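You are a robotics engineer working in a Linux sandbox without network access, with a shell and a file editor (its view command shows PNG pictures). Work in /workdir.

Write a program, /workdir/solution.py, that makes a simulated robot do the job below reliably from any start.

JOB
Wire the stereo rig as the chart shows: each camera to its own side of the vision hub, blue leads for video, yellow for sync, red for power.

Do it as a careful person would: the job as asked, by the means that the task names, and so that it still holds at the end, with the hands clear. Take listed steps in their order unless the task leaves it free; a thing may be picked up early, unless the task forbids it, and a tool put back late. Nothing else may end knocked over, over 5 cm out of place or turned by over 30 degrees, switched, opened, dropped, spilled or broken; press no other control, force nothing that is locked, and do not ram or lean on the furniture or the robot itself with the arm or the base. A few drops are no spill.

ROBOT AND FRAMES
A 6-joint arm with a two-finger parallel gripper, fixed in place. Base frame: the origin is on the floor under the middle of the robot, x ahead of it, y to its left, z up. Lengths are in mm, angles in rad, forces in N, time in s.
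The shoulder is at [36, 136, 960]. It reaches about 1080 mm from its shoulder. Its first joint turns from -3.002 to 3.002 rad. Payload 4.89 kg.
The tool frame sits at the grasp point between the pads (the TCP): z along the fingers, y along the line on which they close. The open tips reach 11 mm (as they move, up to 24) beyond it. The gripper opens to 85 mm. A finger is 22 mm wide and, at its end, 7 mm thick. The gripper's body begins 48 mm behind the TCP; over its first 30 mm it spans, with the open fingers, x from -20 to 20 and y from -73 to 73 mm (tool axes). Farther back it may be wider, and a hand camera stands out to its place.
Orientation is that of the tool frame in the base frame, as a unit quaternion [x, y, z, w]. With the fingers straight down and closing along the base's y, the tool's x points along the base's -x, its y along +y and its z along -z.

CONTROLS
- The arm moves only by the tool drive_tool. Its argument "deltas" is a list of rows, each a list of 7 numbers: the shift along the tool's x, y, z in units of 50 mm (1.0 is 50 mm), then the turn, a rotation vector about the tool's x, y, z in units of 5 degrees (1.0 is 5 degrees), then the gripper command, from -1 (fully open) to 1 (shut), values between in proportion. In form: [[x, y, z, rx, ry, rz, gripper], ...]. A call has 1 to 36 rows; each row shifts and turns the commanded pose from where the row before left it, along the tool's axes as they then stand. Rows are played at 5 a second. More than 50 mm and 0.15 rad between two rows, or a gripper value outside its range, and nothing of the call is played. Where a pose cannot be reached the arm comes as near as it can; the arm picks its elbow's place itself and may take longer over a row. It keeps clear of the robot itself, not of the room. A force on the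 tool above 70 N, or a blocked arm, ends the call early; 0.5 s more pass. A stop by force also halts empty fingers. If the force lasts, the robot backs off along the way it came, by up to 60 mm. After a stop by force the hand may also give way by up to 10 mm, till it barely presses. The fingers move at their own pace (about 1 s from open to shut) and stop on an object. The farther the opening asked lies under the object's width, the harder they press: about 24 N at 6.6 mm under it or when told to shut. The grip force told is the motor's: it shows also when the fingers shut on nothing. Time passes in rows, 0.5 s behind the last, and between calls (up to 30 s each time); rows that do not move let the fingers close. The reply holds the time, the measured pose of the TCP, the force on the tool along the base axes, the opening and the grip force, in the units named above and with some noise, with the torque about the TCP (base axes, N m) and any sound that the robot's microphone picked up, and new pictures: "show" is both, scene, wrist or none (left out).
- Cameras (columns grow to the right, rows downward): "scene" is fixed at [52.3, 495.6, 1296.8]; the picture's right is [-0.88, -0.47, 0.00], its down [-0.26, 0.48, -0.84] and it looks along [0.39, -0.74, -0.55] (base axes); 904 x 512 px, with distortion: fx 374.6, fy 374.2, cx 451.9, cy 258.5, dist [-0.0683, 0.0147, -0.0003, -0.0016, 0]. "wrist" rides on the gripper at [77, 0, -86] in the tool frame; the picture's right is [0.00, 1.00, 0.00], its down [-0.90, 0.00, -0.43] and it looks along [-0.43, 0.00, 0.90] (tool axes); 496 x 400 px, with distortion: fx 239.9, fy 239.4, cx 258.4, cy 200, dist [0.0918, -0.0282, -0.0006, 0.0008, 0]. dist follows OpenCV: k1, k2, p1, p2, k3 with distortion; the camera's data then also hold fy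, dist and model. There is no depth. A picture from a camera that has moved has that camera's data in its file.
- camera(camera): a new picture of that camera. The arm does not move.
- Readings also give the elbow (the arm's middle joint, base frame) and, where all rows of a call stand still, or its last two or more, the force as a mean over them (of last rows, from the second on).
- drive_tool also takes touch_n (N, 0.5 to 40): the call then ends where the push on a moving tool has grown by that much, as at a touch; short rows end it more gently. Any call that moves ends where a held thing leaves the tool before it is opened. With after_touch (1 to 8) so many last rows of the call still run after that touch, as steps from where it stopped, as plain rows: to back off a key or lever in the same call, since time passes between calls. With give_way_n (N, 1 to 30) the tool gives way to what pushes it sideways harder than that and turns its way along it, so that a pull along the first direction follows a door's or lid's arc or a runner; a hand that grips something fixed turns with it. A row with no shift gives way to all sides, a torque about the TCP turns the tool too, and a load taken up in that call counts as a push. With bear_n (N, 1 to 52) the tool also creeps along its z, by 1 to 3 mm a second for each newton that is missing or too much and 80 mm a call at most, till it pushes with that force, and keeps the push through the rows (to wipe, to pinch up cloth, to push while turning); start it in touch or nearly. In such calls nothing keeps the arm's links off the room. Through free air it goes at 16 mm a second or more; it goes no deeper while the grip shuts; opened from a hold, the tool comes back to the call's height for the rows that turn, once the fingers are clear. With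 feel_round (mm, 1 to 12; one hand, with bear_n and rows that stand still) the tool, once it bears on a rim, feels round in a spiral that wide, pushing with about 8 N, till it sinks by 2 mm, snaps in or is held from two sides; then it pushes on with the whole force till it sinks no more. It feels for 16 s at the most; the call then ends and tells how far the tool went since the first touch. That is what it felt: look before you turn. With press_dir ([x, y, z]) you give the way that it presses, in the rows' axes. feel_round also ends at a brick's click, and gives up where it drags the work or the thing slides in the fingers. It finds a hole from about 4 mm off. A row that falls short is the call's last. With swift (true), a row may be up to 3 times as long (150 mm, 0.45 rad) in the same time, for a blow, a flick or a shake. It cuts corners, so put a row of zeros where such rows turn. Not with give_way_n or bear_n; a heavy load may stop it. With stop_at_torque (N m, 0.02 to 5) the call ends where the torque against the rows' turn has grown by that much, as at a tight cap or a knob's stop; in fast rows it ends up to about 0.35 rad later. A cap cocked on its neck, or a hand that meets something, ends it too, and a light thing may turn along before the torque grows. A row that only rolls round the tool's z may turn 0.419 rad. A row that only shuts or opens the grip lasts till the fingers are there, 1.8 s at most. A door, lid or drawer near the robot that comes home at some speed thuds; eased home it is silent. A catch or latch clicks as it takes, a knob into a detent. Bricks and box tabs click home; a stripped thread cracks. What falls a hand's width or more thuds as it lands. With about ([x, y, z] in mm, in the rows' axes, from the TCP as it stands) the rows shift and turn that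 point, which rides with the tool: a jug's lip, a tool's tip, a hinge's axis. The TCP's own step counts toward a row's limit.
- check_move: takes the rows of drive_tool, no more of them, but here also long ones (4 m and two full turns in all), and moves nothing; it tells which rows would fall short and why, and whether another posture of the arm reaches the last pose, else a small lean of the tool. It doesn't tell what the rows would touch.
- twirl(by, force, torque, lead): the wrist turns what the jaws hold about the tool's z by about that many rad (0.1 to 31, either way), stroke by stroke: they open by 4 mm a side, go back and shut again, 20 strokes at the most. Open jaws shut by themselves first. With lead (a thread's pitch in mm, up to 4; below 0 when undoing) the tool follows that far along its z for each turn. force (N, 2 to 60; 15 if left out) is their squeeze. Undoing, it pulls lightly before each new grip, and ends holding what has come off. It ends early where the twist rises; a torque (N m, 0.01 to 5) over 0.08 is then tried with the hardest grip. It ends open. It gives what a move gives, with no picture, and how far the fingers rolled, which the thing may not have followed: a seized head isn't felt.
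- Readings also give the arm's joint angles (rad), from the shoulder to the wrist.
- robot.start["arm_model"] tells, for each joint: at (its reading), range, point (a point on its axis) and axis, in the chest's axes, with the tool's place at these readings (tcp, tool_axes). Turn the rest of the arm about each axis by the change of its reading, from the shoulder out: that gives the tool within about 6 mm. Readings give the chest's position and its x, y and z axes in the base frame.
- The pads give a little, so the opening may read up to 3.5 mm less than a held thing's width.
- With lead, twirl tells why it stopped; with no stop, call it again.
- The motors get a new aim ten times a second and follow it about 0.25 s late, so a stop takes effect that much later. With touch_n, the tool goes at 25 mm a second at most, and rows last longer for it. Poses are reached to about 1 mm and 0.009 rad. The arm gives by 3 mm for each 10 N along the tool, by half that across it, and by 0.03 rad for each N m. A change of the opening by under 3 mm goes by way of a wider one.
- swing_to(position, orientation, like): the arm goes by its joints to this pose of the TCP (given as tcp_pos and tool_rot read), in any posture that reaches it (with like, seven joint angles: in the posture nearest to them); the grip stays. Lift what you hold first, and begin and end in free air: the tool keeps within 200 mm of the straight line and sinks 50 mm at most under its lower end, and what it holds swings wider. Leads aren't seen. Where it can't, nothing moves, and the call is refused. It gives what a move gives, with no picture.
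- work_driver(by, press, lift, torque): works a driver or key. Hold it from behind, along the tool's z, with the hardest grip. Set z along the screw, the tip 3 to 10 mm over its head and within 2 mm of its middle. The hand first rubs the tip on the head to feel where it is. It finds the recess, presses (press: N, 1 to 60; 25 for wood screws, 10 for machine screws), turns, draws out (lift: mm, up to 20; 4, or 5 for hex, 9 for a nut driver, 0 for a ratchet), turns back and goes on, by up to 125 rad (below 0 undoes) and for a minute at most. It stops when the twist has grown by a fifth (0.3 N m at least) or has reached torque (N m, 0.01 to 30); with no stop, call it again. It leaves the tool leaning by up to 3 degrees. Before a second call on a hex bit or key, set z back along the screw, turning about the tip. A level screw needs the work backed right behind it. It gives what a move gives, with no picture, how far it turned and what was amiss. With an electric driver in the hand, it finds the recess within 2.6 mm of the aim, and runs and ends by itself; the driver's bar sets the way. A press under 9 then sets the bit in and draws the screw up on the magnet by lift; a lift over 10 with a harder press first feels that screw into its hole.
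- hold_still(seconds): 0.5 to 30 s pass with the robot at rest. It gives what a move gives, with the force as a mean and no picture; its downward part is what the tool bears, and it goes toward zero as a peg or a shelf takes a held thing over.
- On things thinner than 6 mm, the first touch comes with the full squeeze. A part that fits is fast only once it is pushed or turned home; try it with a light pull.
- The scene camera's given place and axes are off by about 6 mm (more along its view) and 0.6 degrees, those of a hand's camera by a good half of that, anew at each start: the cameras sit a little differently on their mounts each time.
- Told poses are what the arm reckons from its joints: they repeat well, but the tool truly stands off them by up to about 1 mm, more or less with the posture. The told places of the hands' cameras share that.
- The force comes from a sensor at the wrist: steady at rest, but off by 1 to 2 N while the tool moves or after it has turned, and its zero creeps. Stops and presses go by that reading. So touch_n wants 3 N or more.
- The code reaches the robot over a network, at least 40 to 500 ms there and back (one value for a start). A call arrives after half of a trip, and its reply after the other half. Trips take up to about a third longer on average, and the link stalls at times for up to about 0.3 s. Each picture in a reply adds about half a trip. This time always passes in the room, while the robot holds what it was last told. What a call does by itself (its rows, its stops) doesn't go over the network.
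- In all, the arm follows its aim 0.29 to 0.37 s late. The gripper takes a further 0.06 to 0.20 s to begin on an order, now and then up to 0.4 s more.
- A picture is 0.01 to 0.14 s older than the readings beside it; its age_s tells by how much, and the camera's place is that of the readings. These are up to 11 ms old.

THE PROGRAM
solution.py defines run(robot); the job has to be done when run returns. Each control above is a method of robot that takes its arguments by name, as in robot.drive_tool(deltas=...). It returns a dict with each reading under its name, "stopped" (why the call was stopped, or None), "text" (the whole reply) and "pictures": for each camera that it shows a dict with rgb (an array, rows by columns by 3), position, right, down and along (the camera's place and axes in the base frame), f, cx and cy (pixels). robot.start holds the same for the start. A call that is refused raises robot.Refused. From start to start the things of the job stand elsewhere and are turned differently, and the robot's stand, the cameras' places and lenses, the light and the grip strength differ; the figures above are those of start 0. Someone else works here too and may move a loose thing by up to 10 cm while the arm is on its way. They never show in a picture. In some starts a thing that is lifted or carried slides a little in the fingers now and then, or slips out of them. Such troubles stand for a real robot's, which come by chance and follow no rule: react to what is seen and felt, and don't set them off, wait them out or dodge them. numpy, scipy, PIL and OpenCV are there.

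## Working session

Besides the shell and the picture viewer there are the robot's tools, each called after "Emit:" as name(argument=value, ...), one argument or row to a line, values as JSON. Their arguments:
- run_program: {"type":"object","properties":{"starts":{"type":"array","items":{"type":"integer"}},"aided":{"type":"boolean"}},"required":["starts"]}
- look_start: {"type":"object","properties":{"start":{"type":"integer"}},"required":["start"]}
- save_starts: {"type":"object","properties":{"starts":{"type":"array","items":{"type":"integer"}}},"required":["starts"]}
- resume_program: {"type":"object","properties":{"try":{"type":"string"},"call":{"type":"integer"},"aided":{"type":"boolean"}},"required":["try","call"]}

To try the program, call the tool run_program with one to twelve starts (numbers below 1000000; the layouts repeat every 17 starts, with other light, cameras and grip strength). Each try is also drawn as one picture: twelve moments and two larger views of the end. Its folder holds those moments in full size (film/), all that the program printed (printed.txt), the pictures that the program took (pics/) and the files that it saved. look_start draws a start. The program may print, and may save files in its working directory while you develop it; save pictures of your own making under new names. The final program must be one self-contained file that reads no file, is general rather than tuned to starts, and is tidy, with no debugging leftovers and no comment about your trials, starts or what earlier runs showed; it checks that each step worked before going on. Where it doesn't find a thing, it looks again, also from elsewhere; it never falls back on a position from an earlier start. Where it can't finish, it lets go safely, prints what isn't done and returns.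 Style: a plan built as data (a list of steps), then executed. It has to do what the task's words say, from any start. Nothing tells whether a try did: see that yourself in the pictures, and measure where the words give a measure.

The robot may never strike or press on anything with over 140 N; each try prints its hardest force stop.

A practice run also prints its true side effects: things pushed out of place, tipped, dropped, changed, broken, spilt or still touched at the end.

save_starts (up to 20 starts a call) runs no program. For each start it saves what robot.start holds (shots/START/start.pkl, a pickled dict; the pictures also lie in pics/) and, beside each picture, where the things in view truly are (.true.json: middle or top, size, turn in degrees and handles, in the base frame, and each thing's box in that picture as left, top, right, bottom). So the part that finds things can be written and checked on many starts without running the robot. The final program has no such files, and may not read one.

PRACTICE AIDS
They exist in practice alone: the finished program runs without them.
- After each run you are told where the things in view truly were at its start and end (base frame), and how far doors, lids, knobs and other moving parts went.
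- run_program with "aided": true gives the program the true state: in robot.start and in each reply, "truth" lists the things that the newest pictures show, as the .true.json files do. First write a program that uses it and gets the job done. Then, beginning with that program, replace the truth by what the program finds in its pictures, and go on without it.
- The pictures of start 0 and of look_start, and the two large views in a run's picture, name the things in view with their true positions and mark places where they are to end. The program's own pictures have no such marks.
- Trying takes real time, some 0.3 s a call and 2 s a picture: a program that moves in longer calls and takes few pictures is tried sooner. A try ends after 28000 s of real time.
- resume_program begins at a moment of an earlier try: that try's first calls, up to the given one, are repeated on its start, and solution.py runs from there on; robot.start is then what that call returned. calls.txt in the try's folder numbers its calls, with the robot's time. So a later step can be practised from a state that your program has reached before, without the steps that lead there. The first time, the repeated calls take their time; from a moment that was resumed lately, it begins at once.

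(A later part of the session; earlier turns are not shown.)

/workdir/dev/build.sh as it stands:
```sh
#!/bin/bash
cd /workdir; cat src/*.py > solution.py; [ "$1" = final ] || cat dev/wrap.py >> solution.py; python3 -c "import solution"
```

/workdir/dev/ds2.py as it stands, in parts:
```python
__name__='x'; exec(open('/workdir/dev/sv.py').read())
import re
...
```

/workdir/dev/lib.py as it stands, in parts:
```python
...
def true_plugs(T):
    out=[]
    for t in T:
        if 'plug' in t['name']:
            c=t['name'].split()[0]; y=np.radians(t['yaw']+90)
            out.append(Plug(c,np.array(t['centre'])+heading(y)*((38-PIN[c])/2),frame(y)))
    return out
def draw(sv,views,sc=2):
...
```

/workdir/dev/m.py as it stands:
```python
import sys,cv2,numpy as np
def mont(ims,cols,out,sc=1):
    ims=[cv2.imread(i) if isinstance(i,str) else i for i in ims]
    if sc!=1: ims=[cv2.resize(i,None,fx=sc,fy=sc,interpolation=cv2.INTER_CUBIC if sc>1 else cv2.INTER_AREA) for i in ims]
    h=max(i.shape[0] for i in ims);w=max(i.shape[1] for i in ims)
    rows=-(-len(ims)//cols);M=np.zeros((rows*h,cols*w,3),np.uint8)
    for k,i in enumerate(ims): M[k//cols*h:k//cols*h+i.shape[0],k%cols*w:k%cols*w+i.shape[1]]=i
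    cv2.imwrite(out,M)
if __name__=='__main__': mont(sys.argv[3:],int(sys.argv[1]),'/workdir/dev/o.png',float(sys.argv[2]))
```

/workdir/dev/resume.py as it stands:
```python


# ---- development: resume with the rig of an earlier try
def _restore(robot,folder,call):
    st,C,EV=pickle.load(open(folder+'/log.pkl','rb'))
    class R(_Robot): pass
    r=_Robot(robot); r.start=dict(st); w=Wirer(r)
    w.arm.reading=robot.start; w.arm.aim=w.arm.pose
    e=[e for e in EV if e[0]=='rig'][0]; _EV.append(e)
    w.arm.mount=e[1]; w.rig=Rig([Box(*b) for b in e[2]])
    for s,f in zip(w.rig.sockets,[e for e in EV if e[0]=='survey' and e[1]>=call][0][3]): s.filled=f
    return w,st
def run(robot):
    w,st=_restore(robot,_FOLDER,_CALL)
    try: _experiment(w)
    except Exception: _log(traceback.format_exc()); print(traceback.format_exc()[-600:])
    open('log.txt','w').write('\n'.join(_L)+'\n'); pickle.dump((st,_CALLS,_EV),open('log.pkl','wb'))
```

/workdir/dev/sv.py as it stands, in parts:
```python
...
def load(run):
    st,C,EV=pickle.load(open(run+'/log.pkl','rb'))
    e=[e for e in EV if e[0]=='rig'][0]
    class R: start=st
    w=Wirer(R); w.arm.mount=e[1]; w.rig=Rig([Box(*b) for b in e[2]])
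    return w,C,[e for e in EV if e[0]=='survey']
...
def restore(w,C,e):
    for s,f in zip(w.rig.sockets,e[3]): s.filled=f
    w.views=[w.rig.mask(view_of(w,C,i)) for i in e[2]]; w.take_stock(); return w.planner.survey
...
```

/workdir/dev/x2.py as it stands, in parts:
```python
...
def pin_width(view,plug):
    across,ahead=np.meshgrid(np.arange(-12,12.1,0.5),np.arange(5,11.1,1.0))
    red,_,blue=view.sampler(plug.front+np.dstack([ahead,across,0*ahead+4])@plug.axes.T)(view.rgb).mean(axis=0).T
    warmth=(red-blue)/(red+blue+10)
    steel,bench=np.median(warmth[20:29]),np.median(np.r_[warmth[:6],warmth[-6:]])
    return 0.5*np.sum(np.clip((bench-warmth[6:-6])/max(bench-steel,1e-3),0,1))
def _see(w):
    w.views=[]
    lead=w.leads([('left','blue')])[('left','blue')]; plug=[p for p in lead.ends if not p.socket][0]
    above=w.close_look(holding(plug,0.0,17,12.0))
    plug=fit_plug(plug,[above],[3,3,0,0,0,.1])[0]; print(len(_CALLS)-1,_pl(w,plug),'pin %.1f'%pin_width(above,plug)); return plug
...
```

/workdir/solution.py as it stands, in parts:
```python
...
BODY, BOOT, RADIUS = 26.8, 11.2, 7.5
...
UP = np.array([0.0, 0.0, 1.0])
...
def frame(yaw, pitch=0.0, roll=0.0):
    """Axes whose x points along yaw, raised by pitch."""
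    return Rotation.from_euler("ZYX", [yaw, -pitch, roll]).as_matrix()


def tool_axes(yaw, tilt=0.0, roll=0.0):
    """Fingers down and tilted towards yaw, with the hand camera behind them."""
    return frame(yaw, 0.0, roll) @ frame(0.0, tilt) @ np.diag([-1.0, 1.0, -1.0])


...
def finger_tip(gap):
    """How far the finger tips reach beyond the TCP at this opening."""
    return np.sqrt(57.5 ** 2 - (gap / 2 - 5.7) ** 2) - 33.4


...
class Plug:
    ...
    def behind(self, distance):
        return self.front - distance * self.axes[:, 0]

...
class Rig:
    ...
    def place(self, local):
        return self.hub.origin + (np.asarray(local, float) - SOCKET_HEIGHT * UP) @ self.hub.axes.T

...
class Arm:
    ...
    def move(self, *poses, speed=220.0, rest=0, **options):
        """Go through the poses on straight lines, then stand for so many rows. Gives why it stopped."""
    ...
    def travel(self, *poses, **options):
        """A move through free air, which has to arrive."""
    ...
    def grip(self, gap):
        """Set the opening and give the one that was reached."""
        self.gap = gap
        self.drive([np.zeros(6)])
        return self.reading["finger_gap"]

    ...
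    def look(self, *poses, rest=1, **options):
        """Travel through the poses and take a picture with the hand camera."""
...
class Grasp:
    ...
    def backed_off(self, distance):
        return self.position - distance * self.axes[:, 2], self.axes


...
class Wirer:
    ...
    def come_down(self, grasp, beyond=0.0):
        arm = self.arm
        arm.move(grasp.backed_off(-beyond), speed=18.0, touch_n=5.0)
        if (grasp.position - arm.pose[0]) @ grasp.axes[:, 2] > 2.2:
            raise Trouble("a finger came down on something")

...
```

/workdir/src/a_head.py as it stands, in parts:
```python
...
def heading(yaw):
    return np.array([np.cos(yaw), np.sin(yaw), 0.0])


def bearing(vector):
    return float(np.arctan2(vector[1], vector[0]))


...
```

```bash
cd /workdir && ls runs && cat dev/c.py dev/z.py dev/sv.py dev/lib.py dev/l.sh dev/sub.py; cat runs/011*/printed.txt | tail -20; ls runs/011*/pics | tail -20
```

```text
002_start0
003_start0
004_start0
004_start17
006_start0
006_start1
006_start16
006_start26
006_start5
006_start7
007_start0
008_start1
008_start16
008_start9
009_start2
009_start3
009_start4
009_start5
009_start6
009_start7
010_start4
011_start4
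012_start4
# python3 dev/c.py run from to [scale cols]: list calls and montage their pictures
exec(open('/workdir/dev/lib.py').read())
st,C,EV=pickle.load(open(sys.argv[1]+'/log.pkl','rb'))
e=[e for e in EV if e[0]=='rig'][0]; rig=Rig([Box(*b) for b in e[2]])
ims=[]
sel=[i for part in sys.argv[2].split(',') for i in (range(int(part.split('-')[0]),int(part.split('-')[-1])+1))]
for i in sel:
    if i>=len(C): break
    n,k,r=C[i]; R=Rotation.from_quat(r['tool_rot']).as_matrix()
    if len(sys.argv)<6: print(i,r['t'],len(k.get('deltas',[])),rig.local(np.array(r['tcp_pos'])).round(1).tolist(),'yaw %.0f'%np.degrees(wrap(bearing(R[:,1])-np.pi/2-rig.hub.yaw)),'F',(np.array(r['contact_force'])@rig.hub.axes).round(1).tolist(),'gap',r['finger_gap'],r.get('heard',''),(r['stopped'] or '')[:60])
    for p in r.get('pictures',{}).values():
        im=np.ascontiguousarray(np.asarray(p['rgb'])[::-1,::-1,::-1]); cv2.putText(im,str(i),(4,20),0,.7,(255,255,255),2); ims.append(im)
if ims: mont(ims,int(sys.argv[4]) if len(sys.argv)>4 else 3,'/workdir/dev/o.png',float(sys.argv[3]) if len(sys.argv)>3 else 1)
# python3 dev/z.py run calls : zoom on the fingers
exec(open('/workdir/dev/lib.py').read())
st,C,EV=pickle.load(open(sys.argv[1]+'/log.pkl','rb')); ims=[]
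sel=[i for part in sys.argv[2].split(',') for i in (range(int(part.split('-')[0]),int(part.split('-')[-1])+1))]
for i in sel:
    if i<len(C) and 'wrist' in C[i][2]['pictures']:
        p=C[i][2]['pictures']['wrist']; x=int(p['cx']); im=np.ascontiguousarray(np.asarray(p['rgb'])[60:330,x-30:x+30][::-1,::-1,::-1]); im=cv2.convertScaleAbs(cv2.resize(im,None,fx=2.2,fy=2.2,interpolation=cv2.INTER_CUBIC),alpha=1.4); cv2.putText(im,str(i),(4,20),0,.7,(255,255,255),2); ims.append(im)
mont(ims,13,'dev/o.png')
# python3 dev/sv.py run [from-to survey numbers] [scale] [cols]: bench maps of a run
exec(open('/workdir/dev/lib.py').read())
def load(run):
    st,C,EV=pickle.load(open(run+'/log.pkl','rb'))
    e=[e for e in EV if e[0]=='rig'][0]
    class R: start=st
    w=Wirer(R); w.arm.mount=e[1]; w.rig=Rig([Box(*b) for b in e[2]])
    return w,C,[e for e in EV if e[0]=='survey']
def view_of(w,C,i):
    r=C[i][2]; v=View(r['pictures']['wrist'],w.arm.mount); pos=np.array(r['tcp_pos']); R=Rotation.from_quat(r['tool_rot']).as_matrix()
    v.hide([pos+p@R.T for p in gripper_parts(r['finger_gap'])],1); v.hidden[int(.91*v.size[1]):]=1; return v
def restore(w,C,e):
    for s,f in zip(w.rig.sockets,e[3]): s.filled=f
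    w.views=[w.rig.mask(view_of(w,C,i)) for i in e[2]]; w.take_stock(); return w.planner.survey
if __name__=='__main__':
    w,C,S=load(sys.argv[1]); first={}
    for e in S: first.setdefault(e[2][0],e)
    S=list(first.values())
    if len(sys.argv)>2: a,b=map(int,sys.argv[2].split('-')); S=[e for e in S if a<=e[1]<=b]
    sc=int(sys.argv[3]) if len(sys.argv)>3 else 1; ims=[]
    for e in S:
        sv=restore(w,C,e); im,px=draw(sv,w.views,sc); im=np.ascontiguousarray(im[45*sc:215*sc,40*sc:-40*sc]); cv2.putText(im,str(e[1]),(4,20),0,.7,(255,255,255),2); ims.append(im)
    mont(ims,int(sys.argv[4]) if len(sys.argv)>4 else 3,'/workdir/dev/o.png')
import pickle,json,glob,time,sys
for f in sorted(glob.glob('/workdir/src/*.py')): exec(compile(open(f).read(),f,'exec'))
sys.path.insert(0,'/workdir/dev')
from m import mont
def things(r):
    t=r.get('truth',[]); return t['things'] if isinstance(t,dict) else t
def true_plugs(T):
    out=[]
    for t in T:
        if 'plug' in t['name']:
            c=t['name'].split()[0]; y=np.radians(t['yaw']+90)
            out.append(Plug(c,np.array(t['centre'])+heading(y)*((38-PIN[c])/2),frame(y)))
    return out
def draw(sv,views,sc=2):
    im=np.zeros(sv.zone.shape+(3,),np.float32); best=np.full(sv.zone.shape,np.inf)
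    cells=cv2.resize(sv.cells,None,fx=sc,fy=sc);im=np.zeros(cells.shape,np.float32); best=np.full(cells.shape[:2],np.inf)
    for v in views:
        rd=v.sampler(cells); s=cells-v.position; sl=length(s[...,:2])/-s[...,2]-s[...,2]/400+10*(rd(v.hidden,1.)>.5)+100*(rd(v.hidden*0,1.)>0); b=sl<best; best[b]=sl[b]; im[b]=rd(v.rgb)[b]
    im=np.ascontiguousarray(np.clip(im[::-1,::-1,::-1],0,255).astype(np.uint8)); H,W=im.shape[:2]
    def px(p):
        l=sv.rig.local(p); return (int(W-1-(l[1]+660+1)/2*sc),int(H-1-(l[0]+430+1)/2*sc))
    for p in sv.plugs: cv2.arrowedLine(im,px(p.behind(30)),px(p.behind(-15)),(0,0,0),1)
    for l in sv.leads:
        for q in l.course[::5]: cv2.circle(im,px(q),sc//2,(255,255,255) if l.colour!='yellow' else (0,0,0),-1)
    return im,px
#!/bin/bash
# brief log
grep -v -e 'fit2' -e 'held change \[0. 0. 0.\]' $1/log.txt | sed -e "s/the //g; s/ socket//; s/, /,/g" | cut -c1-${2:-200}
import glob
def sub(a,b):
    hits=[f for f in glob.glob('/workdir/src/*.py') if a in open(f).read()]
    assert len(hits)==1 and open(hits[0]).read().count(a)==1,(hits,a)
    s=open(hits[0]).read(); open(hits[0],'w').write(s.replace(a,b))
def between(a,z,b):
    hits=[f for f in glob.glob('/workdir/src/*.py') if a in open(f).read()]
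    assert len(hits)==1 and open(hits[0]).read().count(a)==1,(hits,a)
    s=open(hits[0]).read(); i=s.index(a); j=s.index(z,i+len(a)) if z else len(s); open(hits[0],'w').write(s[:i]+b+s[j:])
2 b[-101, -26, 8]@-78 pin 8.9
gap 15.2
11 b[-213, 31, 8]@-110 pin 8.2
8.5
22 b[-223, 34, 8]@-118 pin 8.0
085_wrist.json
085_wrist.png
090_wrist.json
090_wrist.png
091_wrist.json
091_wrist.png
092_wrist.json
092_wrist.png
096_wrist.json
096_wrist.png
097_wrist.json
097_wrist.png
100_wrist.json
100_wrist.png
103_wrist.json
103_wrist.png
105_wrist.json
105_wrist.png
106_wrist.json
106_wrist.png
```

```bash
cd /workdir && python3 dev/c.py runs/011_start4 0-22 0.8 4
```

```text
0 112.1 12 [-136.2, -225.6, 264.5] yaw 0 F [0.8, 0.1, 1.8] gap 84.8  
1 115.2 12 [-138.3, 226.0, 263.9] yaw 0 F [0.2, -0.9, 1.9] gap 84.8  
2 119.0 13 [-82.0, -98.4, 120.2] yaw -76 F [-0.8, -0.3, -0.1] gap 11.5  
3 121.2 5 [-104.6, -15.0, 46.0] yaw -79 F [0.5, -0.4, 0.3] gap 23.5  
4 123.1 6 [-103.3, -19.5, 26.9] yaw -79 F [0.2, -0.2, 1.3] gap 23.5  
5 124.5 1 [-103.3, -19.5, 27.0] yaw -79 F [-0.6, -0.3, 0.8] gap 15.2  
6 127.4 11 [-211.8, 40.1, 27.3] yaw -100 F [-0.8, -0.4, -0.1] gap 15.2  
7 128.6 1 [-211.9, 40.1, 27.3] yaw -100 F [-0.4, -0.3, 0.3] gap 28.0  
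8 130.1 4 [-211.1, 45.1, 121.6] yaw -100 F [-0.5, 0.3, -0.5] gap 28.0  
9 133.5 14 [-137.6, 225.2, 263.9] yaw -0 F [-0.1, -1.5, 0.5] gap 85.2  
10 136.6 12 [-139.3, -225.0, 263.9] yaw -0 F [-0.3, 0.2, 1.8] gap 85.2  
11 141.2 17 [-235.0, -39.9, 119.9] yaw -108 F [-0.5, -0.6, -0.1] gap 12.5  
12 143.7 6 [-219.0, 62.4, 45.6] yaw -110 F [1.3, 0.3, -1.3] gap 12.5  
13 145.5 6 [-211.5, 59.6, 27.6] yaw -110 F [-0.1, -0.3, 0.0] gap 12.5  
14 146.8 1 [-211.5, 59.6, 27.7] yaw -110 F [-0.2, -0.6, -0.2] gap 8.5  
15 150.0 13 [-189.1, 51.1, 28.0] yaw -110 F [-5.4, -2.1, 0.7] gap 8.5  
16 151.7 1 [-189.1, 51.1, 28.0] yaw -110 F [-5.8, -2.4, 1.4] gap 12.0  
17 152.8 2 [-189.1, 51.1, 28.0] yaw -110 F [-5.3, -2.5, 1.3] gap 12.0  
18 154.1 3 [-180.2, 47.7, 38.7] yaw -110 F [-5.2, -1.7, 0.8] gap 12.0  
19 156.1 7 [-204.2, 56.3, 109.8] yaw -110 F [-1.3, -1.2, 0.3] gap 12.0  
20 159.9 16 [-138.5, 225.7, 263.8] yaw -0 F [-0.2, -1.0, 1.9] gap 84.8  
21 163.0 12 [-138.2, -224.5, 264.3] yaw -0 F [-0.6, -0.4, 1.6] gap 84.8  
22 167.9 19 [-256.0, -32.0, 119.8] yaw -117 F [-1.6, -1.1, 0.4] gap 12.0  
```

View /workdir/dev/o.png

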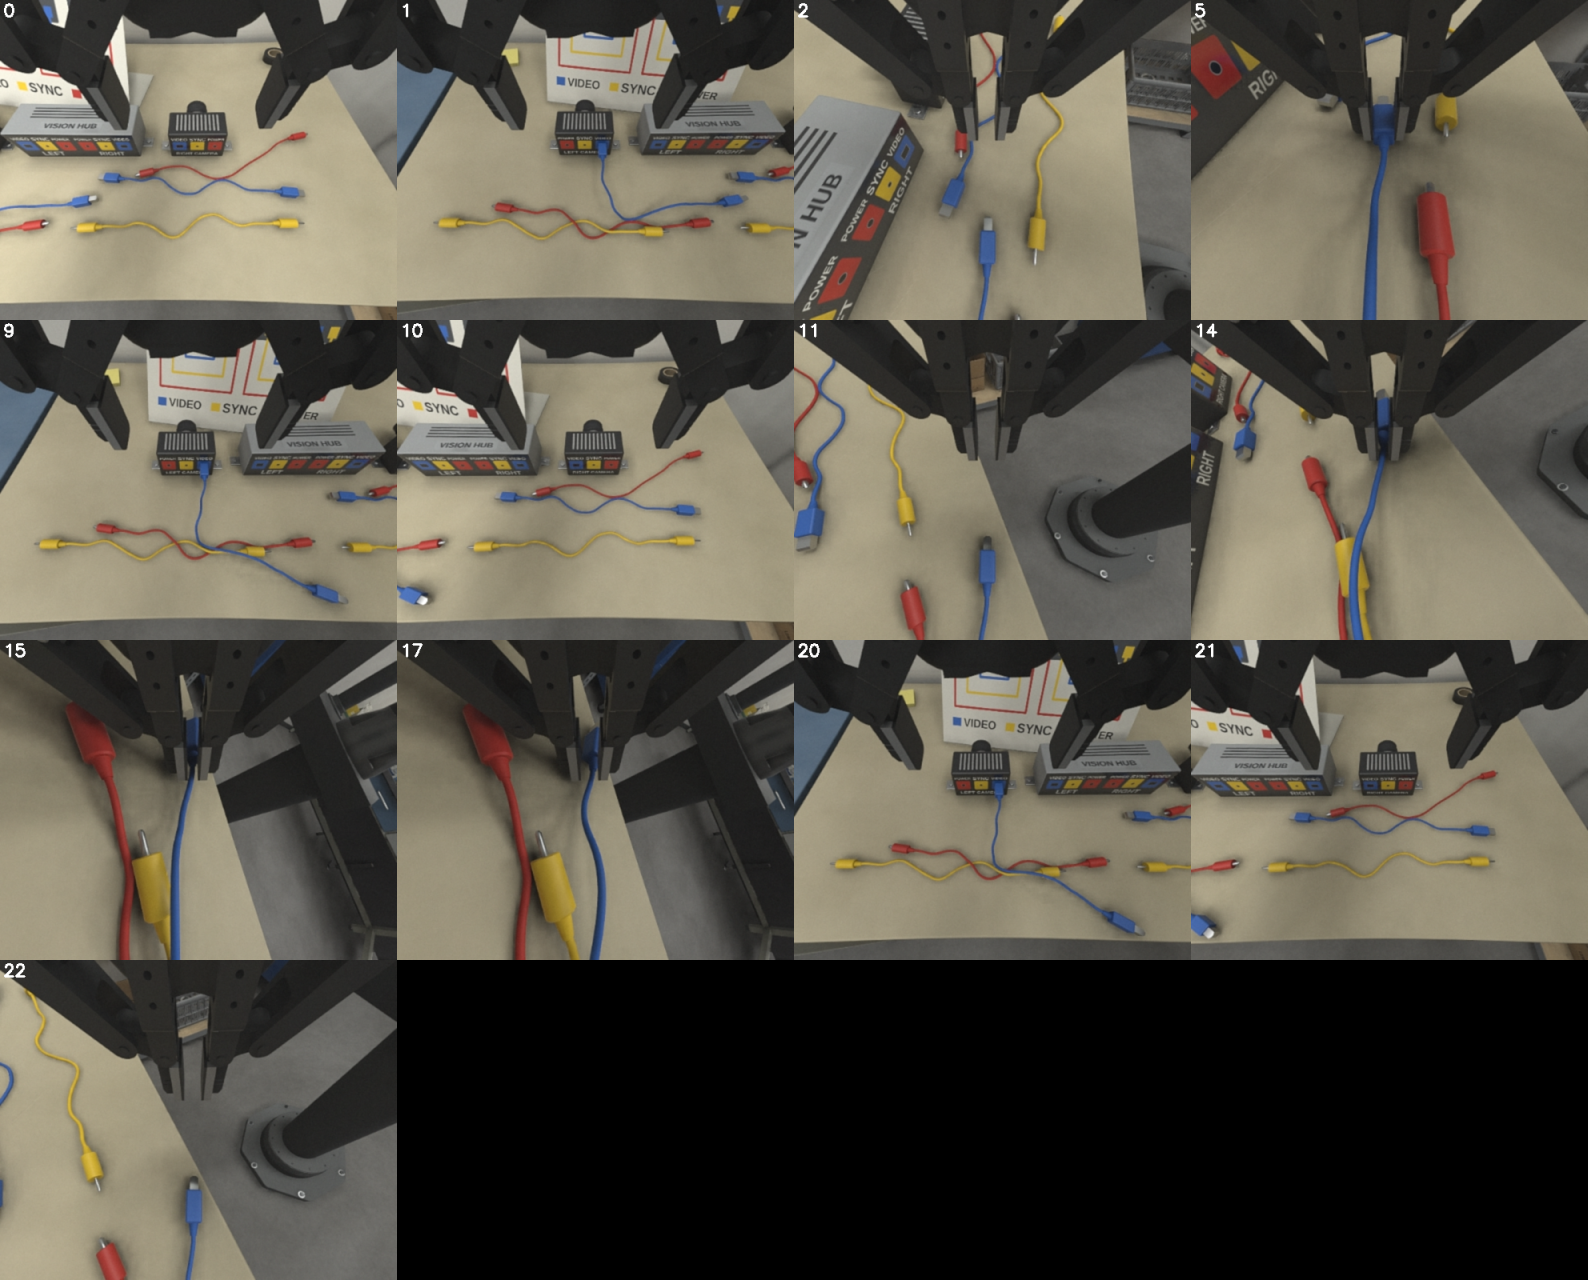

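```bash
cd /workdir && sed -n '1,/^def _relocate/p' dev/x2.py | head -n -1 > dev/x3.py && cat >> dev/x3.py <<'EOF'
def _roll(w,plug,a,b,x,y,yaw):
    arm=w.arm
    def at(p,roll,up):
        axes=tool_axes(p.yaw,0,np.radians(roll)); return Grasp(p.behind(BODY+13.5)+(0.5+up)*UP-(finger_tip(8.0)-2.3)*axes[:,2],axes,12.0)
    goal=Plug('blue',w.rig.place([x,y,7.5]),frame(w.rig.hub.yaw+np.radians(yaw)))
    arm.travel(at(plug,a,0).backed_off(80),at(plug,a,0).backed_off(20))
    w.come_down(at(plug,a,0)); print(arm.grip(0.0))
    arm.look(at(plug,a,110).backed_off(0),at(goal,0,110).backed_off(0),at(goal,1.7*b,110).backed_off(0),rest=5)
    arm.look(at(goal,1.5*b,40).backed_off(0),at(goal,b,8).backed_off(0))
    arm.move(at(goal,b,2.8).backed_off(0),speed=15.,touch_n=4.)
    arm.grip(11.0)
    arm.look(at(goal,b,2.8).backed_off(0))
    arm.look(*[at(goal,b*k,2.8*k).backed_off(0) for k in (.66,.33,0)],speed=30.)
    arm.travel(at(goal,0,80).backed_off(0))
def _experiment(w):
    _roll(w,_see(w),26,-46,-160,-60,-100)
    p=_see(w)
    if pin_width(w.views[-1],p)<10: _roll(w,p,-26,46,-160,-60,-100); _see(w)
EOF
dev/build.sh && cat dev/resume.py dev/x3.py >> solution.py
```

```text
(no output)
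```

Emit:
resume_program(
  try="009_start4",
  call=58,
)

```text
start 4: the program ran to its end; ended at 149 s after 16 calls; force stops 0; side effects: none; picture: runs/013_start4/film.png
truly, at the start (base frame, mm): yellow sync lead middle [636.0, 294.0, 744.0]; yellow sync plug middle [637.0, 125.0, 748.0], turned 177.0 degrees; yellow sync plug middle [639.0, 462.0, 747.0], turned -2.0 degrees; red power lead middle [650.0, 217.0, 744.0]; red power plug middle [640.0, 50.0, 747.0], turned 178.0 degrees; red power plug middle [664.0, 383.0, 747.0], turned -3.0 degrees; blue video lead middle [760.0, 209.0, 743.0]; blue video plug middle [746.0, 41.0, 747.0], turned 172.0 degrees; blue video plug middle [794.0, 377.0, 747.0], turned -8.0 degrees; blue video lead middle [712.0, -235.0, 743.0]; blue video plug middle [726.0, -66.0, 747.0], turned -5.0 degrees; blue video plug middle [697.0, -405.0, 747.0], turned 175.0 degrees; yellow sync lead middle [638.0, -217.0, 743.0]; yellow sync plug middle [633.0, -47.0, 747.0], turned 1.0 degrees; yellow sync plug middle [641.0, -388.0, 747.0], turned -179.0 degrees; red power lead middle [762.0, -301.0, 743.0]
truly, at the end (base frame, mm): yellow sync lead middle [630.0, 291.0, 744.0]; yellow sync plug middle [624.0, 119.0, 748.0], turned -179.0 degrees; yellow sync plug middle [639.0, 462.0, 747.0], turned -2.0 degrees; red power lead middle [639.0, 210.0, 744.0]; red power plug middle [639.0, 40.0, 748.0], turned -172.0 degrees; red power plug middle [663.0, 377.0, 748.0], turned -10.0 degrees; blue video lead middle [653.0, 113.0, 768.0]; blue video plug middle [621.0, -47.0, 751.0], turned 175.0 degrees; blue video plug middle [767.0, 200.0, 780.0], turned -90.0 degrees; blue video lead middle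 [712.0, -235.0, 743.0]; blue video plug middle [726.0, -66.0, 747.0], turned -5.0 degrees; blue video plug middle [697.0, -405.0, 747.0], turned 175.0 degrees; yellow sync lead middle [634.0, -218.0, 743.0]; yellow sync plug middle [637.0, -49.0, 747.0], turned -4.0 degrees; yellow sync plug middle [641.0, -388.0, 748.0], turned -179.0 degrees; red power lead middle [762.0, -301.0, 743.0]
2 b[-101, -26, 8]@-78 pin 8.8
8.0
15 b[-158, -46, 8]@-95 pin 11.6
```

```bash
cd /workdir && python3 dev/c.py runs/013_start4 2-15 0.8 4
```

```text
2 119.0 13 [-81.7, -99.9, 119.4] yaw -76 F [-0.7, -0.3, 0.4] gap 11.5  
3 121.5 6 [-125.5, -3.6, 45.5] yaw -78 F [1.0, -0.1, 0.2] gap 11.5  
4 123.4 6 [-116.2, -1.5, 27.9] yaw -78 F [0.3, 0.1, 0.3] gap 11.5  
5 124.6 1 [-116.5, -1.6, 27.0] yaw -78 F [0.5, -0.3, 0.8] gap 8.0  
6 129.9 23 [-132.4, -24.7, 122.6] yaw -100 F [-7.4, -2.5, 1.4] gap 8.0  
7 131.8 6 [-137.6, -23.4, 33.2] yaw -100 F [-7.0, -1.2, 8.5] gap 8.0  
8 133.1 3 [-137.3, -22.8, 29.9] yaw -100 F [-0.1, -0.1, 2.3] gap 8.0  stopped in row 3: the force on the tool changed by as much a
9 134.2 1 [-137.9, -23.4, 29.6] yaw -100 F [0.9, 0.3, 0.6] gap 10.8  
10 135.2 2 [-137.1, -22.7, 27.6] yaw -100 F [1.4, 1.5, 4.8] gap 10.5  
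11 137.3 7 [-154.0, -21.0, 27.4] yaw -100 F [3.7, 1.0, -1.1] gap 10.8  
12 138.4 2 [-152.8, -20.6, 110.6] yaw -100 F [3.8, 1.1, -0.6] gap 10.8  
13 142.0 15 [-138.8, -224.7, 265.7] yaw -0 F [4.7, 1.4, 0.3] gap 85.2  
14 145.1 12 [-137.6, 226.1, 263.9] yaw -0 F [4.9, 1.3, 0.0] gap 85.2  
15 149.2 15 [-167.1, -122.7, 120.7] yaw -98 F [3.7, 1.0, -0.6] gap 11.5  
```

View /workdir/dev/o.png

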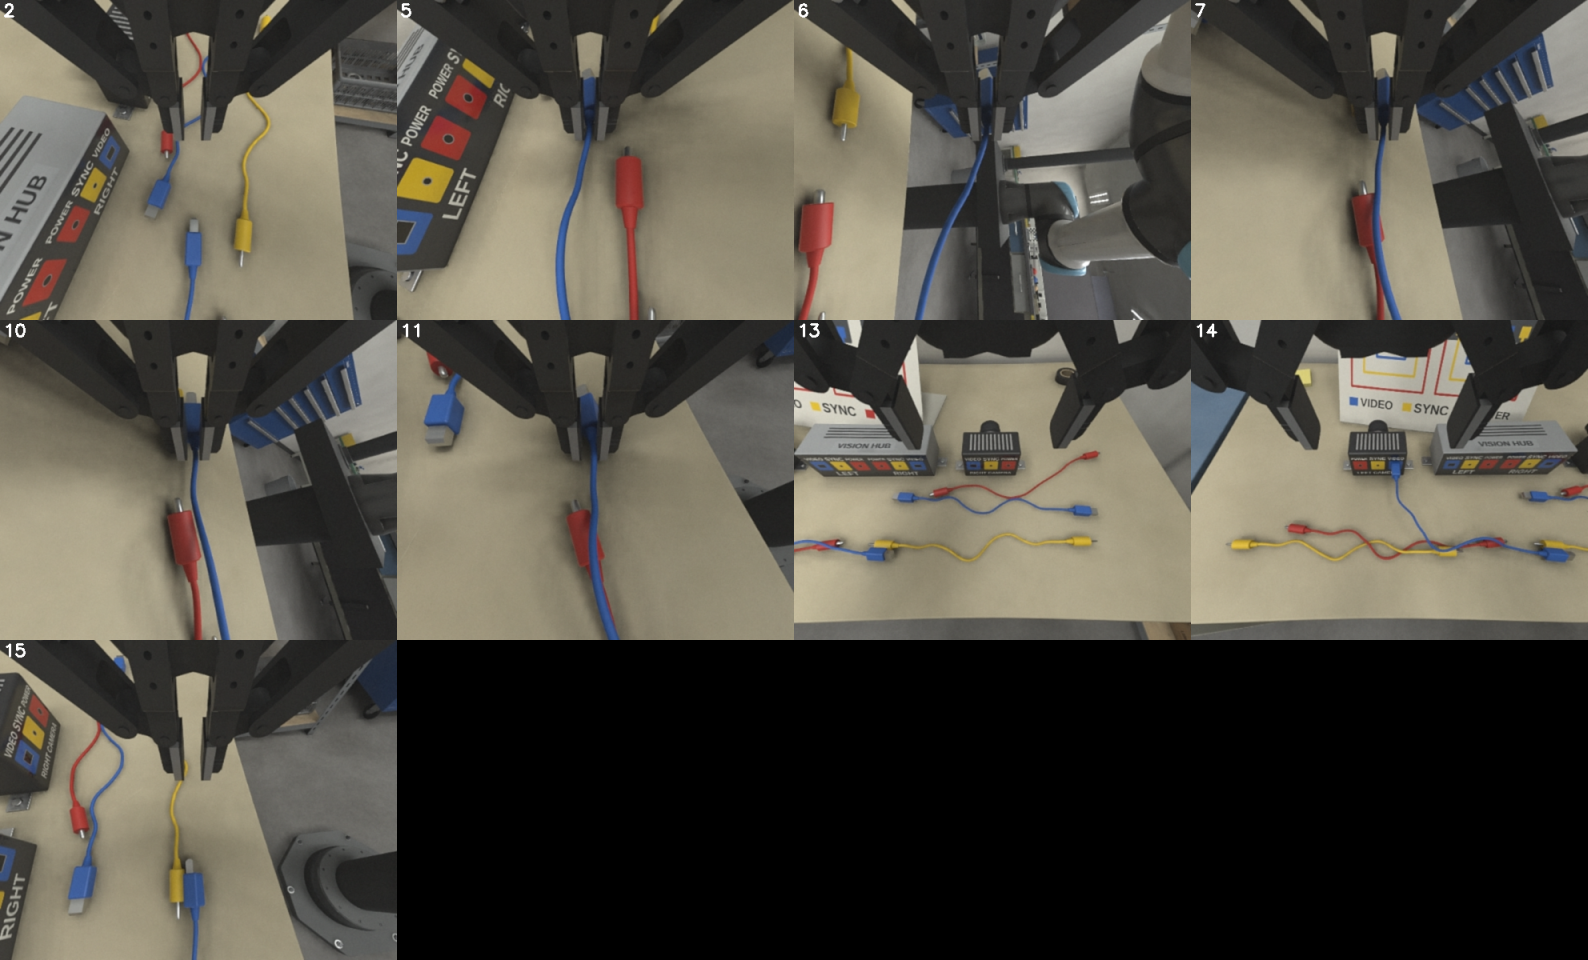

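```bash
cd /workdir && python3 - <<'EOF'
s=open('dev/x3.py').read()
i=s.index('def _experiment')
s=s[:i]+'''def _experiment(w):
    _roll(w,_see(w),26,-46,-203,-5,-103)
    _roll(w,_see(w),-26,46,-203,-5,-103); _see(w)
'''
open('dev/x3.py','w').write(s)
EOF
dev/build.sh && cat dev/resume.py dev/x3.py >> solution.py
```

```text
(no output)
```

Emit:
resume_program(
  try="009_start4",
  call=58,
)

```text
start 4: the program ran to its end; ended at 179 s after 29 calls; force stops 0; side effects: none; picture: runs/014_start4/film.png
truly, at the start (base frame, mm): yellow sync lead middle [636.0, 294.0, 744.0]; yellow sync plug middle [637.0, 125.0, 748.0], turned 177.0 degrees; yellow sync plug middle [639.0, 462.0, 747.0], turned -2.0 degrees; red power lead middle [650.0, 217.0, 744.0]; red power plug middle [640.0, 50.0, 747.0], turned 178.0 degrees; red power plug middle [664.0, 383.0, 747.0], turned -3.0 degrees; blue video lead middle [760.0, 209.0, 743.0]; blue video plug middle [746.0, 41.0, 747.0], turned 172.0 degrees; blue video plug middle [794.0, 377.0, 747.0], turned -8.0 degrees; blue video lead middle [712.0, -235.0, 743.0]; blue video plug middle [726.0, -66.0, 747.0], turned -5.0 degrees; blue video plug middle [697.0, -405.0, 747.0], turned 175.0 degrees; yellow sync lead middle [638.0, -217.0, 743.0]; yellow sync plug middle [633.0, -47.0, 747.0], turned 1.0 degrees; yellow sync plug middle [641.0, -388.0, 747.0], turned -179.0 degrees; red power lead middle [762.0, -301.0, 743.0]
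truly, at the end (base frame, mm): yellow sync lead middle [630.0, 291.0, 744.0]; yellow sync plug middle [624.0, 119.0, 748.0], turned -179.0 degrees; yellow sync plug middle [639.0, 462.0, 748.0], turned -2.0 degrees; red power lead middle [639.0, 210.0, 744.0]; red power plug middle [639.0, 41.0, 748.0], turned -172.0 degrees; red power plug middle [663.0, 377.0, 748.0], turned -10.0 degrees; blue video lead middle [635.0, 151.0, 763.0]; blue video plug middle [577.0, 7.0, 748.0], turned 151.0 degrees; blue video plug middle [767.0, 200.0, 780.0], turned -90.0 degrees; blue video lead middle [712.0, -235.0, 743.0]; blue video plug middle [726.0, -66.0, 747.0], turned -5.0 degrees; blue video plug middle [697.0, -405.0, 747.0], turned 175.0 degrees; yellow sync lead middle [638.0, -217.0, 743.0]; yellow sync plug middle [633.0, -47.0, 747.0], turned 1.0 degrees; yellow sync plug middle [641.0, -388.0, 747.0], turned -179.0 degrees; red power lead middle [762.0, -301.0, 743.0]
2 b[-101, -26, 8]@-78 pin 9.0
8.5
15 b[-199, 8, 8]@-102 pin 11.3
8.0
28 b[-203, 7, 8]@-102 pin 8.1
```

```bash
cd /workdir && python3 dev/c.py runs/014_start4 5-30 0.7 5
```

```text
5 124.5 1 [-116.0, -2.0, 27.5] yaw -78 F [-0.4, 0.0, 0.4] gap 8.5  
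6 129.7 23 [-173.3, 28.7, 122.7] yaw -104 F [-7.7, -2.3, 1.5] gap 8.5  
7 131.7 6 [-178.5, 30.0, 31.6] yaw -103 F [-5.4, -1.7, 0.8] gap 8.5  
8 132.8 2 [-178.3, 29.7, 25.9] yaw -103 F [0.4, 0.6, -0.4] gap 8.5  
9 134.2 1 [-179.3, 31.2, 26.2] yaw -103 F [0.1, -0.1, -0.3] gap 11.2  
10 135.3 2 [-179.3, 31.2, 26.2] yaw -103 F [-0.5, -0.1, -0.8] gap 11.2  
11 137.3 7 [-193.1, 34.2, 29.9] yaw -103 F [3.6, 1.2, -1.3] gap 11.2  
12 138.4 2 [-194.1, 34.3, 110.0] yaw -103 F [3.5, 1.4, -1.4] gap 11.2  
13 142.1 15 [-138.4, 225.8, 264.0] yaw 0 F [4.3, 1.1, 0.5] gap 85.2  
14 145.2 12 [-137.7, -224.7, 264.9] yaw 0 F [4.5, 2.0, -0.1] gap 85.2  
15 149.5 16 [-212.3, -64.9, 120.2] yaw -101 F [3.6, 1.4, -1.1] gap 11.5  
16 151.9 6 [-175.9, 30.5, 46.4] yaw -101 F [2.2, 0.2, -0.2] gap 11.5  
17 153.8 6 [-184.2, 32.7, 27.9] yaw -101 F [0.1, 0.4, -0.2] gap 11.5  
18 155.0 1 [-185.2, 32.8, 27.9] yaw -102 F [-0.8, 0.1, -0.1] gap 8.0  
19 160.1 22 [-213.6, 39.1, 123.8] yaw -103 F [7.0, 2.5, -1.9] gap 8.0  
20 162.0 6 [-209.7, 38.3, 31.3] yaw -103 F [5.4, 2.1, -1.6] gap 8.0  
21 163.1 2 [-208.8, 38.2, 25.7] yaw -103 F [-0.3, -0.8, -0.4] gap 8.0  
22 164.1 1 [-208.8, 38.2, 25.8] yaw -104 F [-0.0, -0.9, 0.0] gap 10.8  
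23 165.2 2 [-208.8, 38.2, 25.8] yaw -104 F [0.7, -0.8, 0.1] gap 10.8  
24 167.2 7 [-194.6, 33.9, 30.3] yaw -103 F [-4.2, -0.9, -0.1] gap 10.8  
25 168.3 2 [-194.4, 34.2, 109.7] yaw -103 F [-3.5, -1.3, -0.2] gap 10.8  
26 172.0 15 [-138.5, 225.0, 264.2] yaw 0 F [-2.9, -1.3, 2.1] gap 85.2  
27 175.1 12 [-137.5, -225.6, 264.4] yaw 0 F [-3.2, -1.3, 2.6] gap 85.2  
28 179.2 15 [-212.9, -65.2, 119.6] yaw -99 F [-3.9, -1.4, 0.6] gap 12.0  
```

View /workdir/dev/o.png

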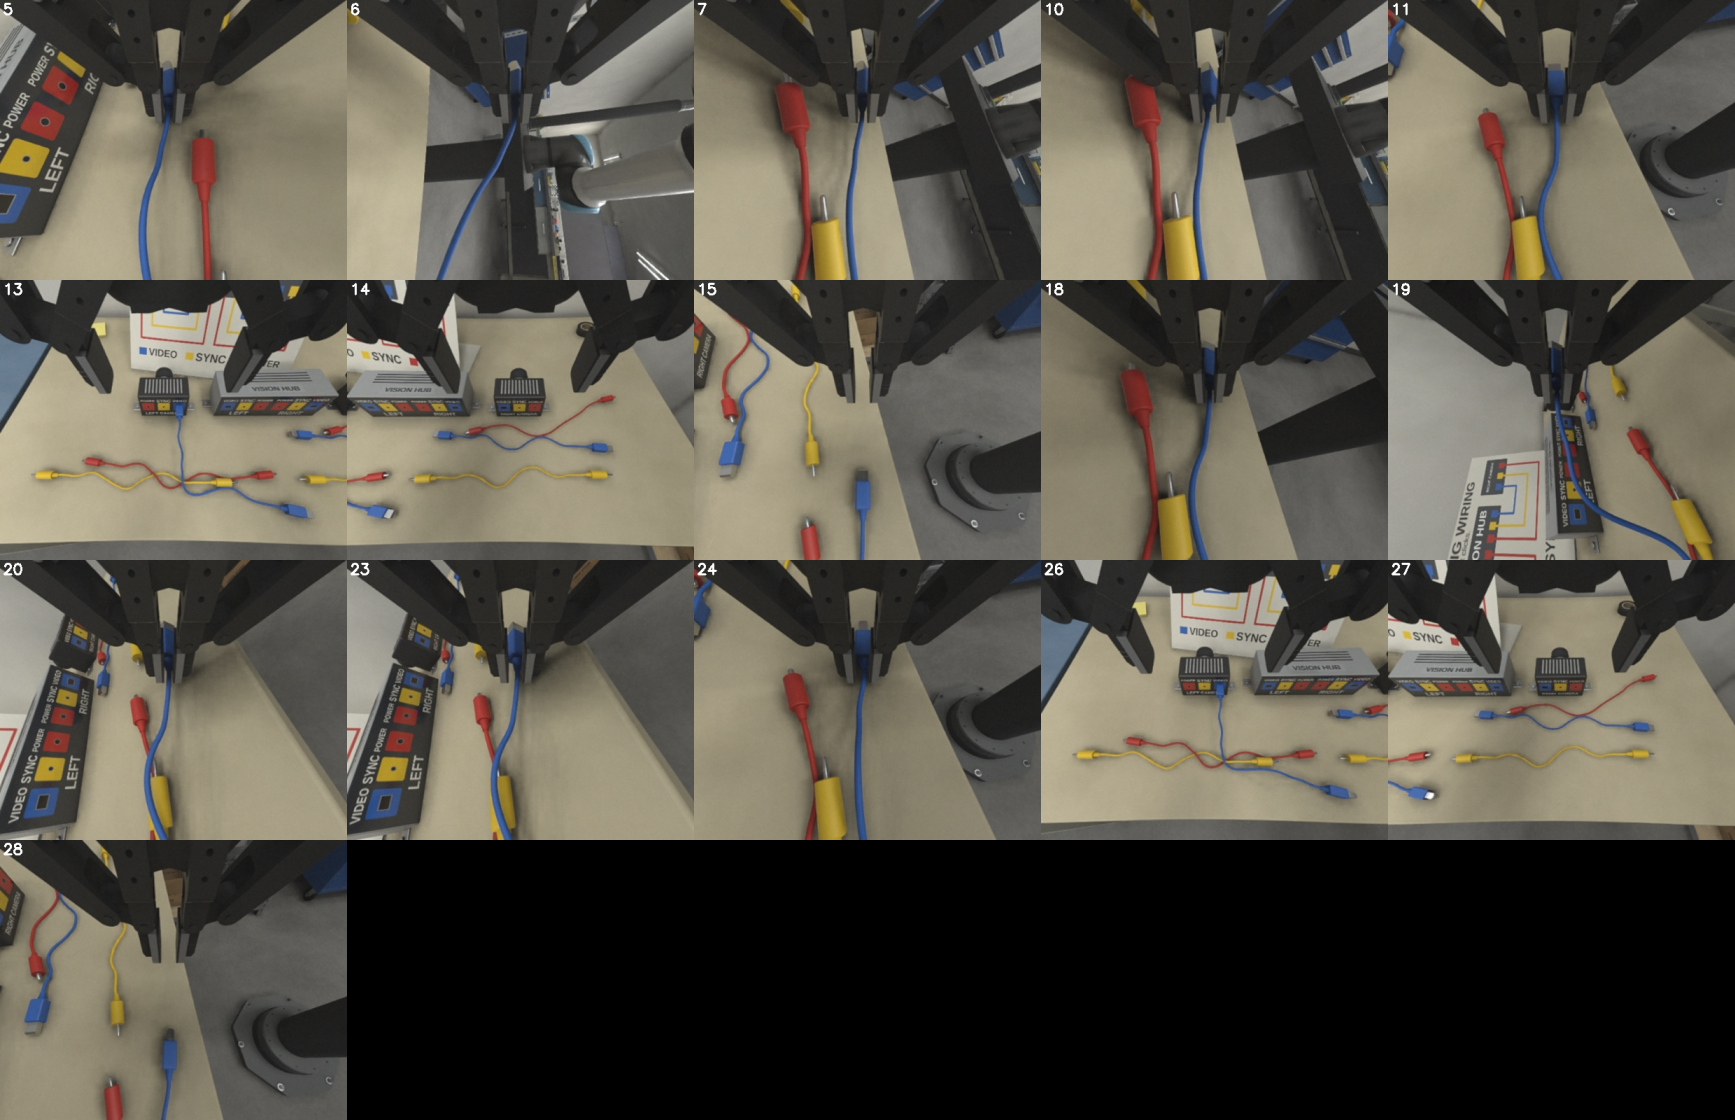

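```bash
cd /workdir
cat > dev/t20.py <<'EOF'
exec(open('/workdir/dev/lib.py').read())
ims=[]
for s in range(17):
    T=[]
    for f in glob.glob(f'shots/{s}/pics/*.true.json'):
        t=json.load(open(f)); T+= t['things'] if isinstance(t,dict) else t
    if s==0: print({t['name'] for t in T}); print([t for t in T if 'hub' in t['name']][0])
    hub=[t for t in T if 'hub' in t['name']][0]; cams=[t for t in T if 'camera' in t['name']]
    L=[c for c in cams if 'left' in c['name']][0]; R=[c for c in cams if 'right' in c['name']][0]
    yaw=bearing(np.array(L['centre'])-R['centre'])-np.pi/2; o=np.array(hub['centre'])-heading(yaw)*37.5
    im=np.full((170,520,3),230,np.uint8)
    def px(p): l=(p-o)@frame(yaw); return (int(260-l[1]*.45),int(40-l[0]*.45))
    for y0,y1 in((-291,-179),(-116,116),(179,291)): cv2.rectangle(im,(int(260+y0*.45),10),(int(260+y1*.45),40),(60,60,60),-1)
    for p in true_plugs(T): cv2.arrowedLine(im,px(p.behind(70)),px(p.behind(-13)),{'blue':(200,80,0),'red':(0,0,220),'yellow':(0,170,200)}[p.colour],3)
    cv2.putText(im,f'{s} {o[:2].round()} {np.degrees(yaw):.0f}',(4,160),0,.5,(0,0,0),1); ims.append(im)
mont(ims,3,'dev/o.png')
EOF
python3 dev/t20.py
```

```text
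{'red power lead', 'yellow sync lead', 'red power plug', 'blue video plug', 'blue video lead', 'yellow sync plug'}Traceback (most recent call last):
  File "/workdir/dev/t20.py", line 7, in <module>
    if s==0: print({t['name'] for t in T}); print([t for t in T if 'hub' in t['name']][0])
                                                  ~~~~~~~~~~~~~~~~~~~~~~~~~~~~~~~~~~~~^^^
IndexError: list index out of range
```

View /workdir/dev/o.png

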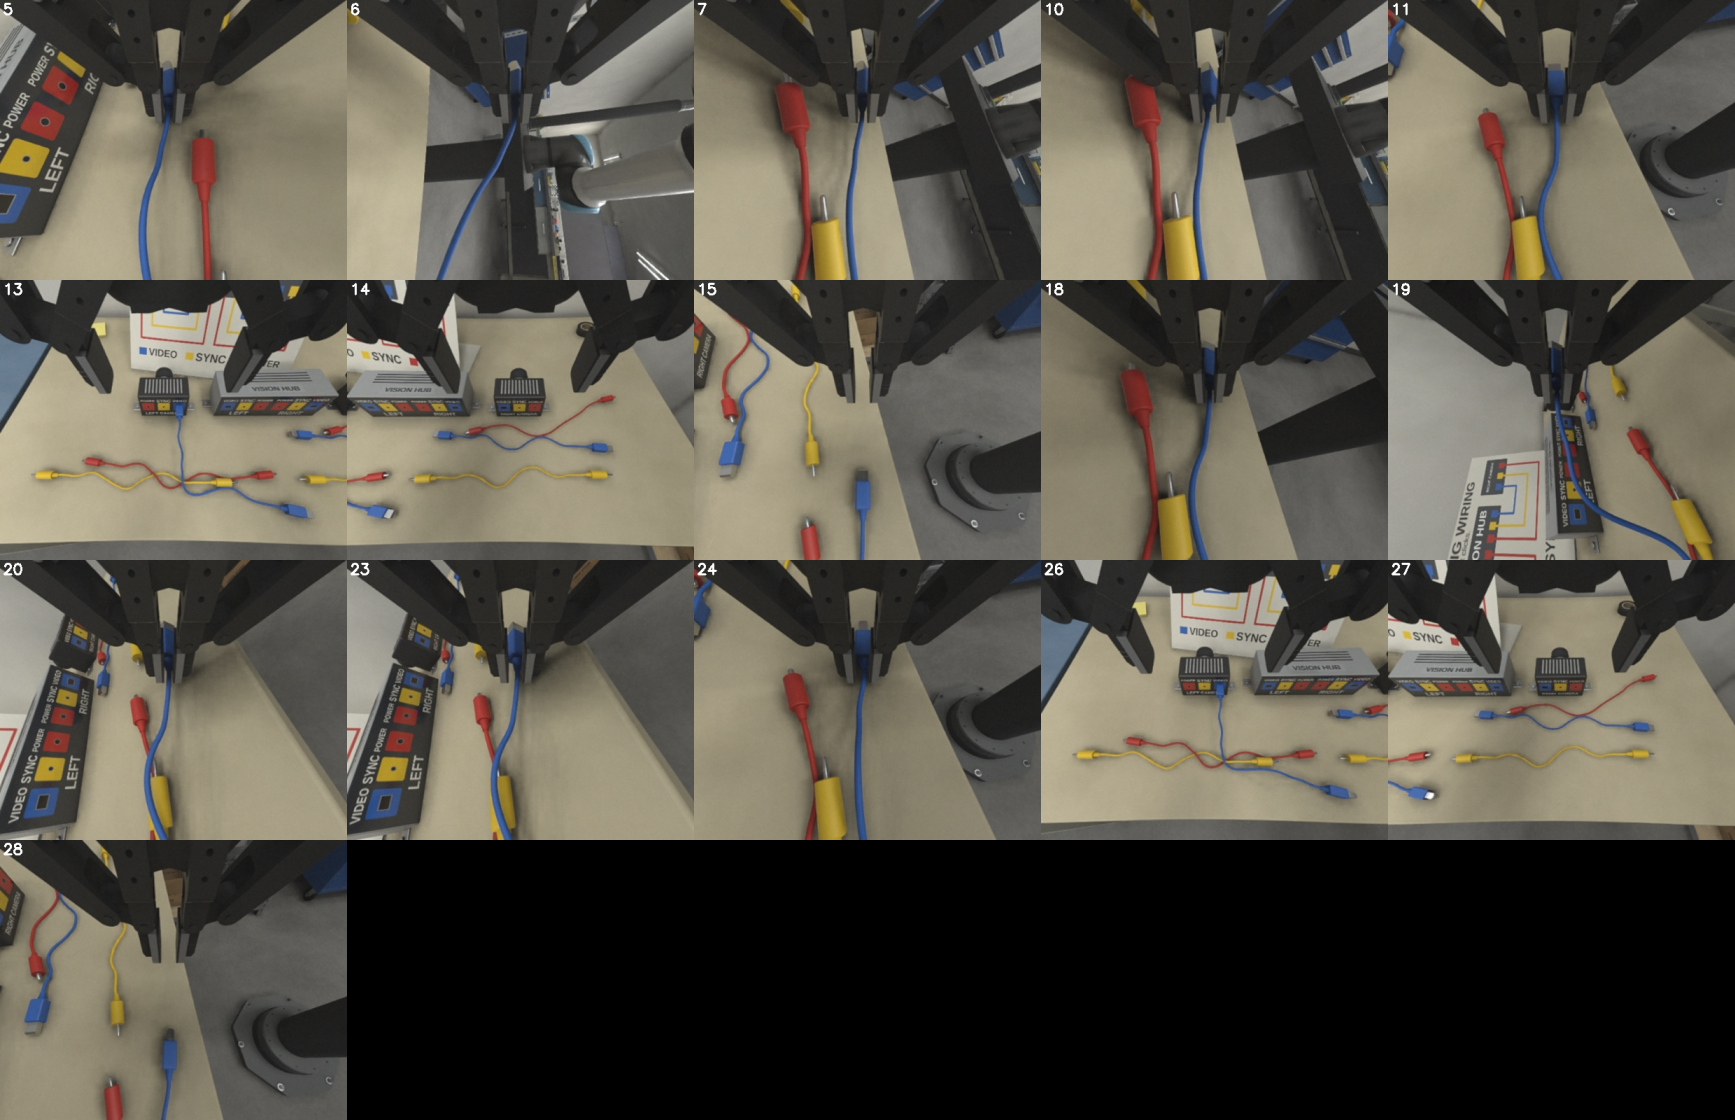

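```bash
cd /workdir && cat > dev/t20.py <<'EOF'
__name__='x'; exec(open('/workdir/dev/sv.py').read())
ims=[]
for r in sorted(glob.glob('runs/00[789]_*'),key=lambda r:int(r.split('start')[1])):
    w,C,S=load(r); sv=restore(w,C,S[0]); im,px=draw(sv,w.views,1); im=np.ascontiguousarray(im[45:215,60:-60]); cv2.putText(im,r[14:]+' edge %d'%w.edge,(4,160),0,.6,(255,255,255),2); ims.append(im)
mont(ims,3,'dev/o.png')
EOF
python3 dev/t20.py
```

```text
(no output)
```

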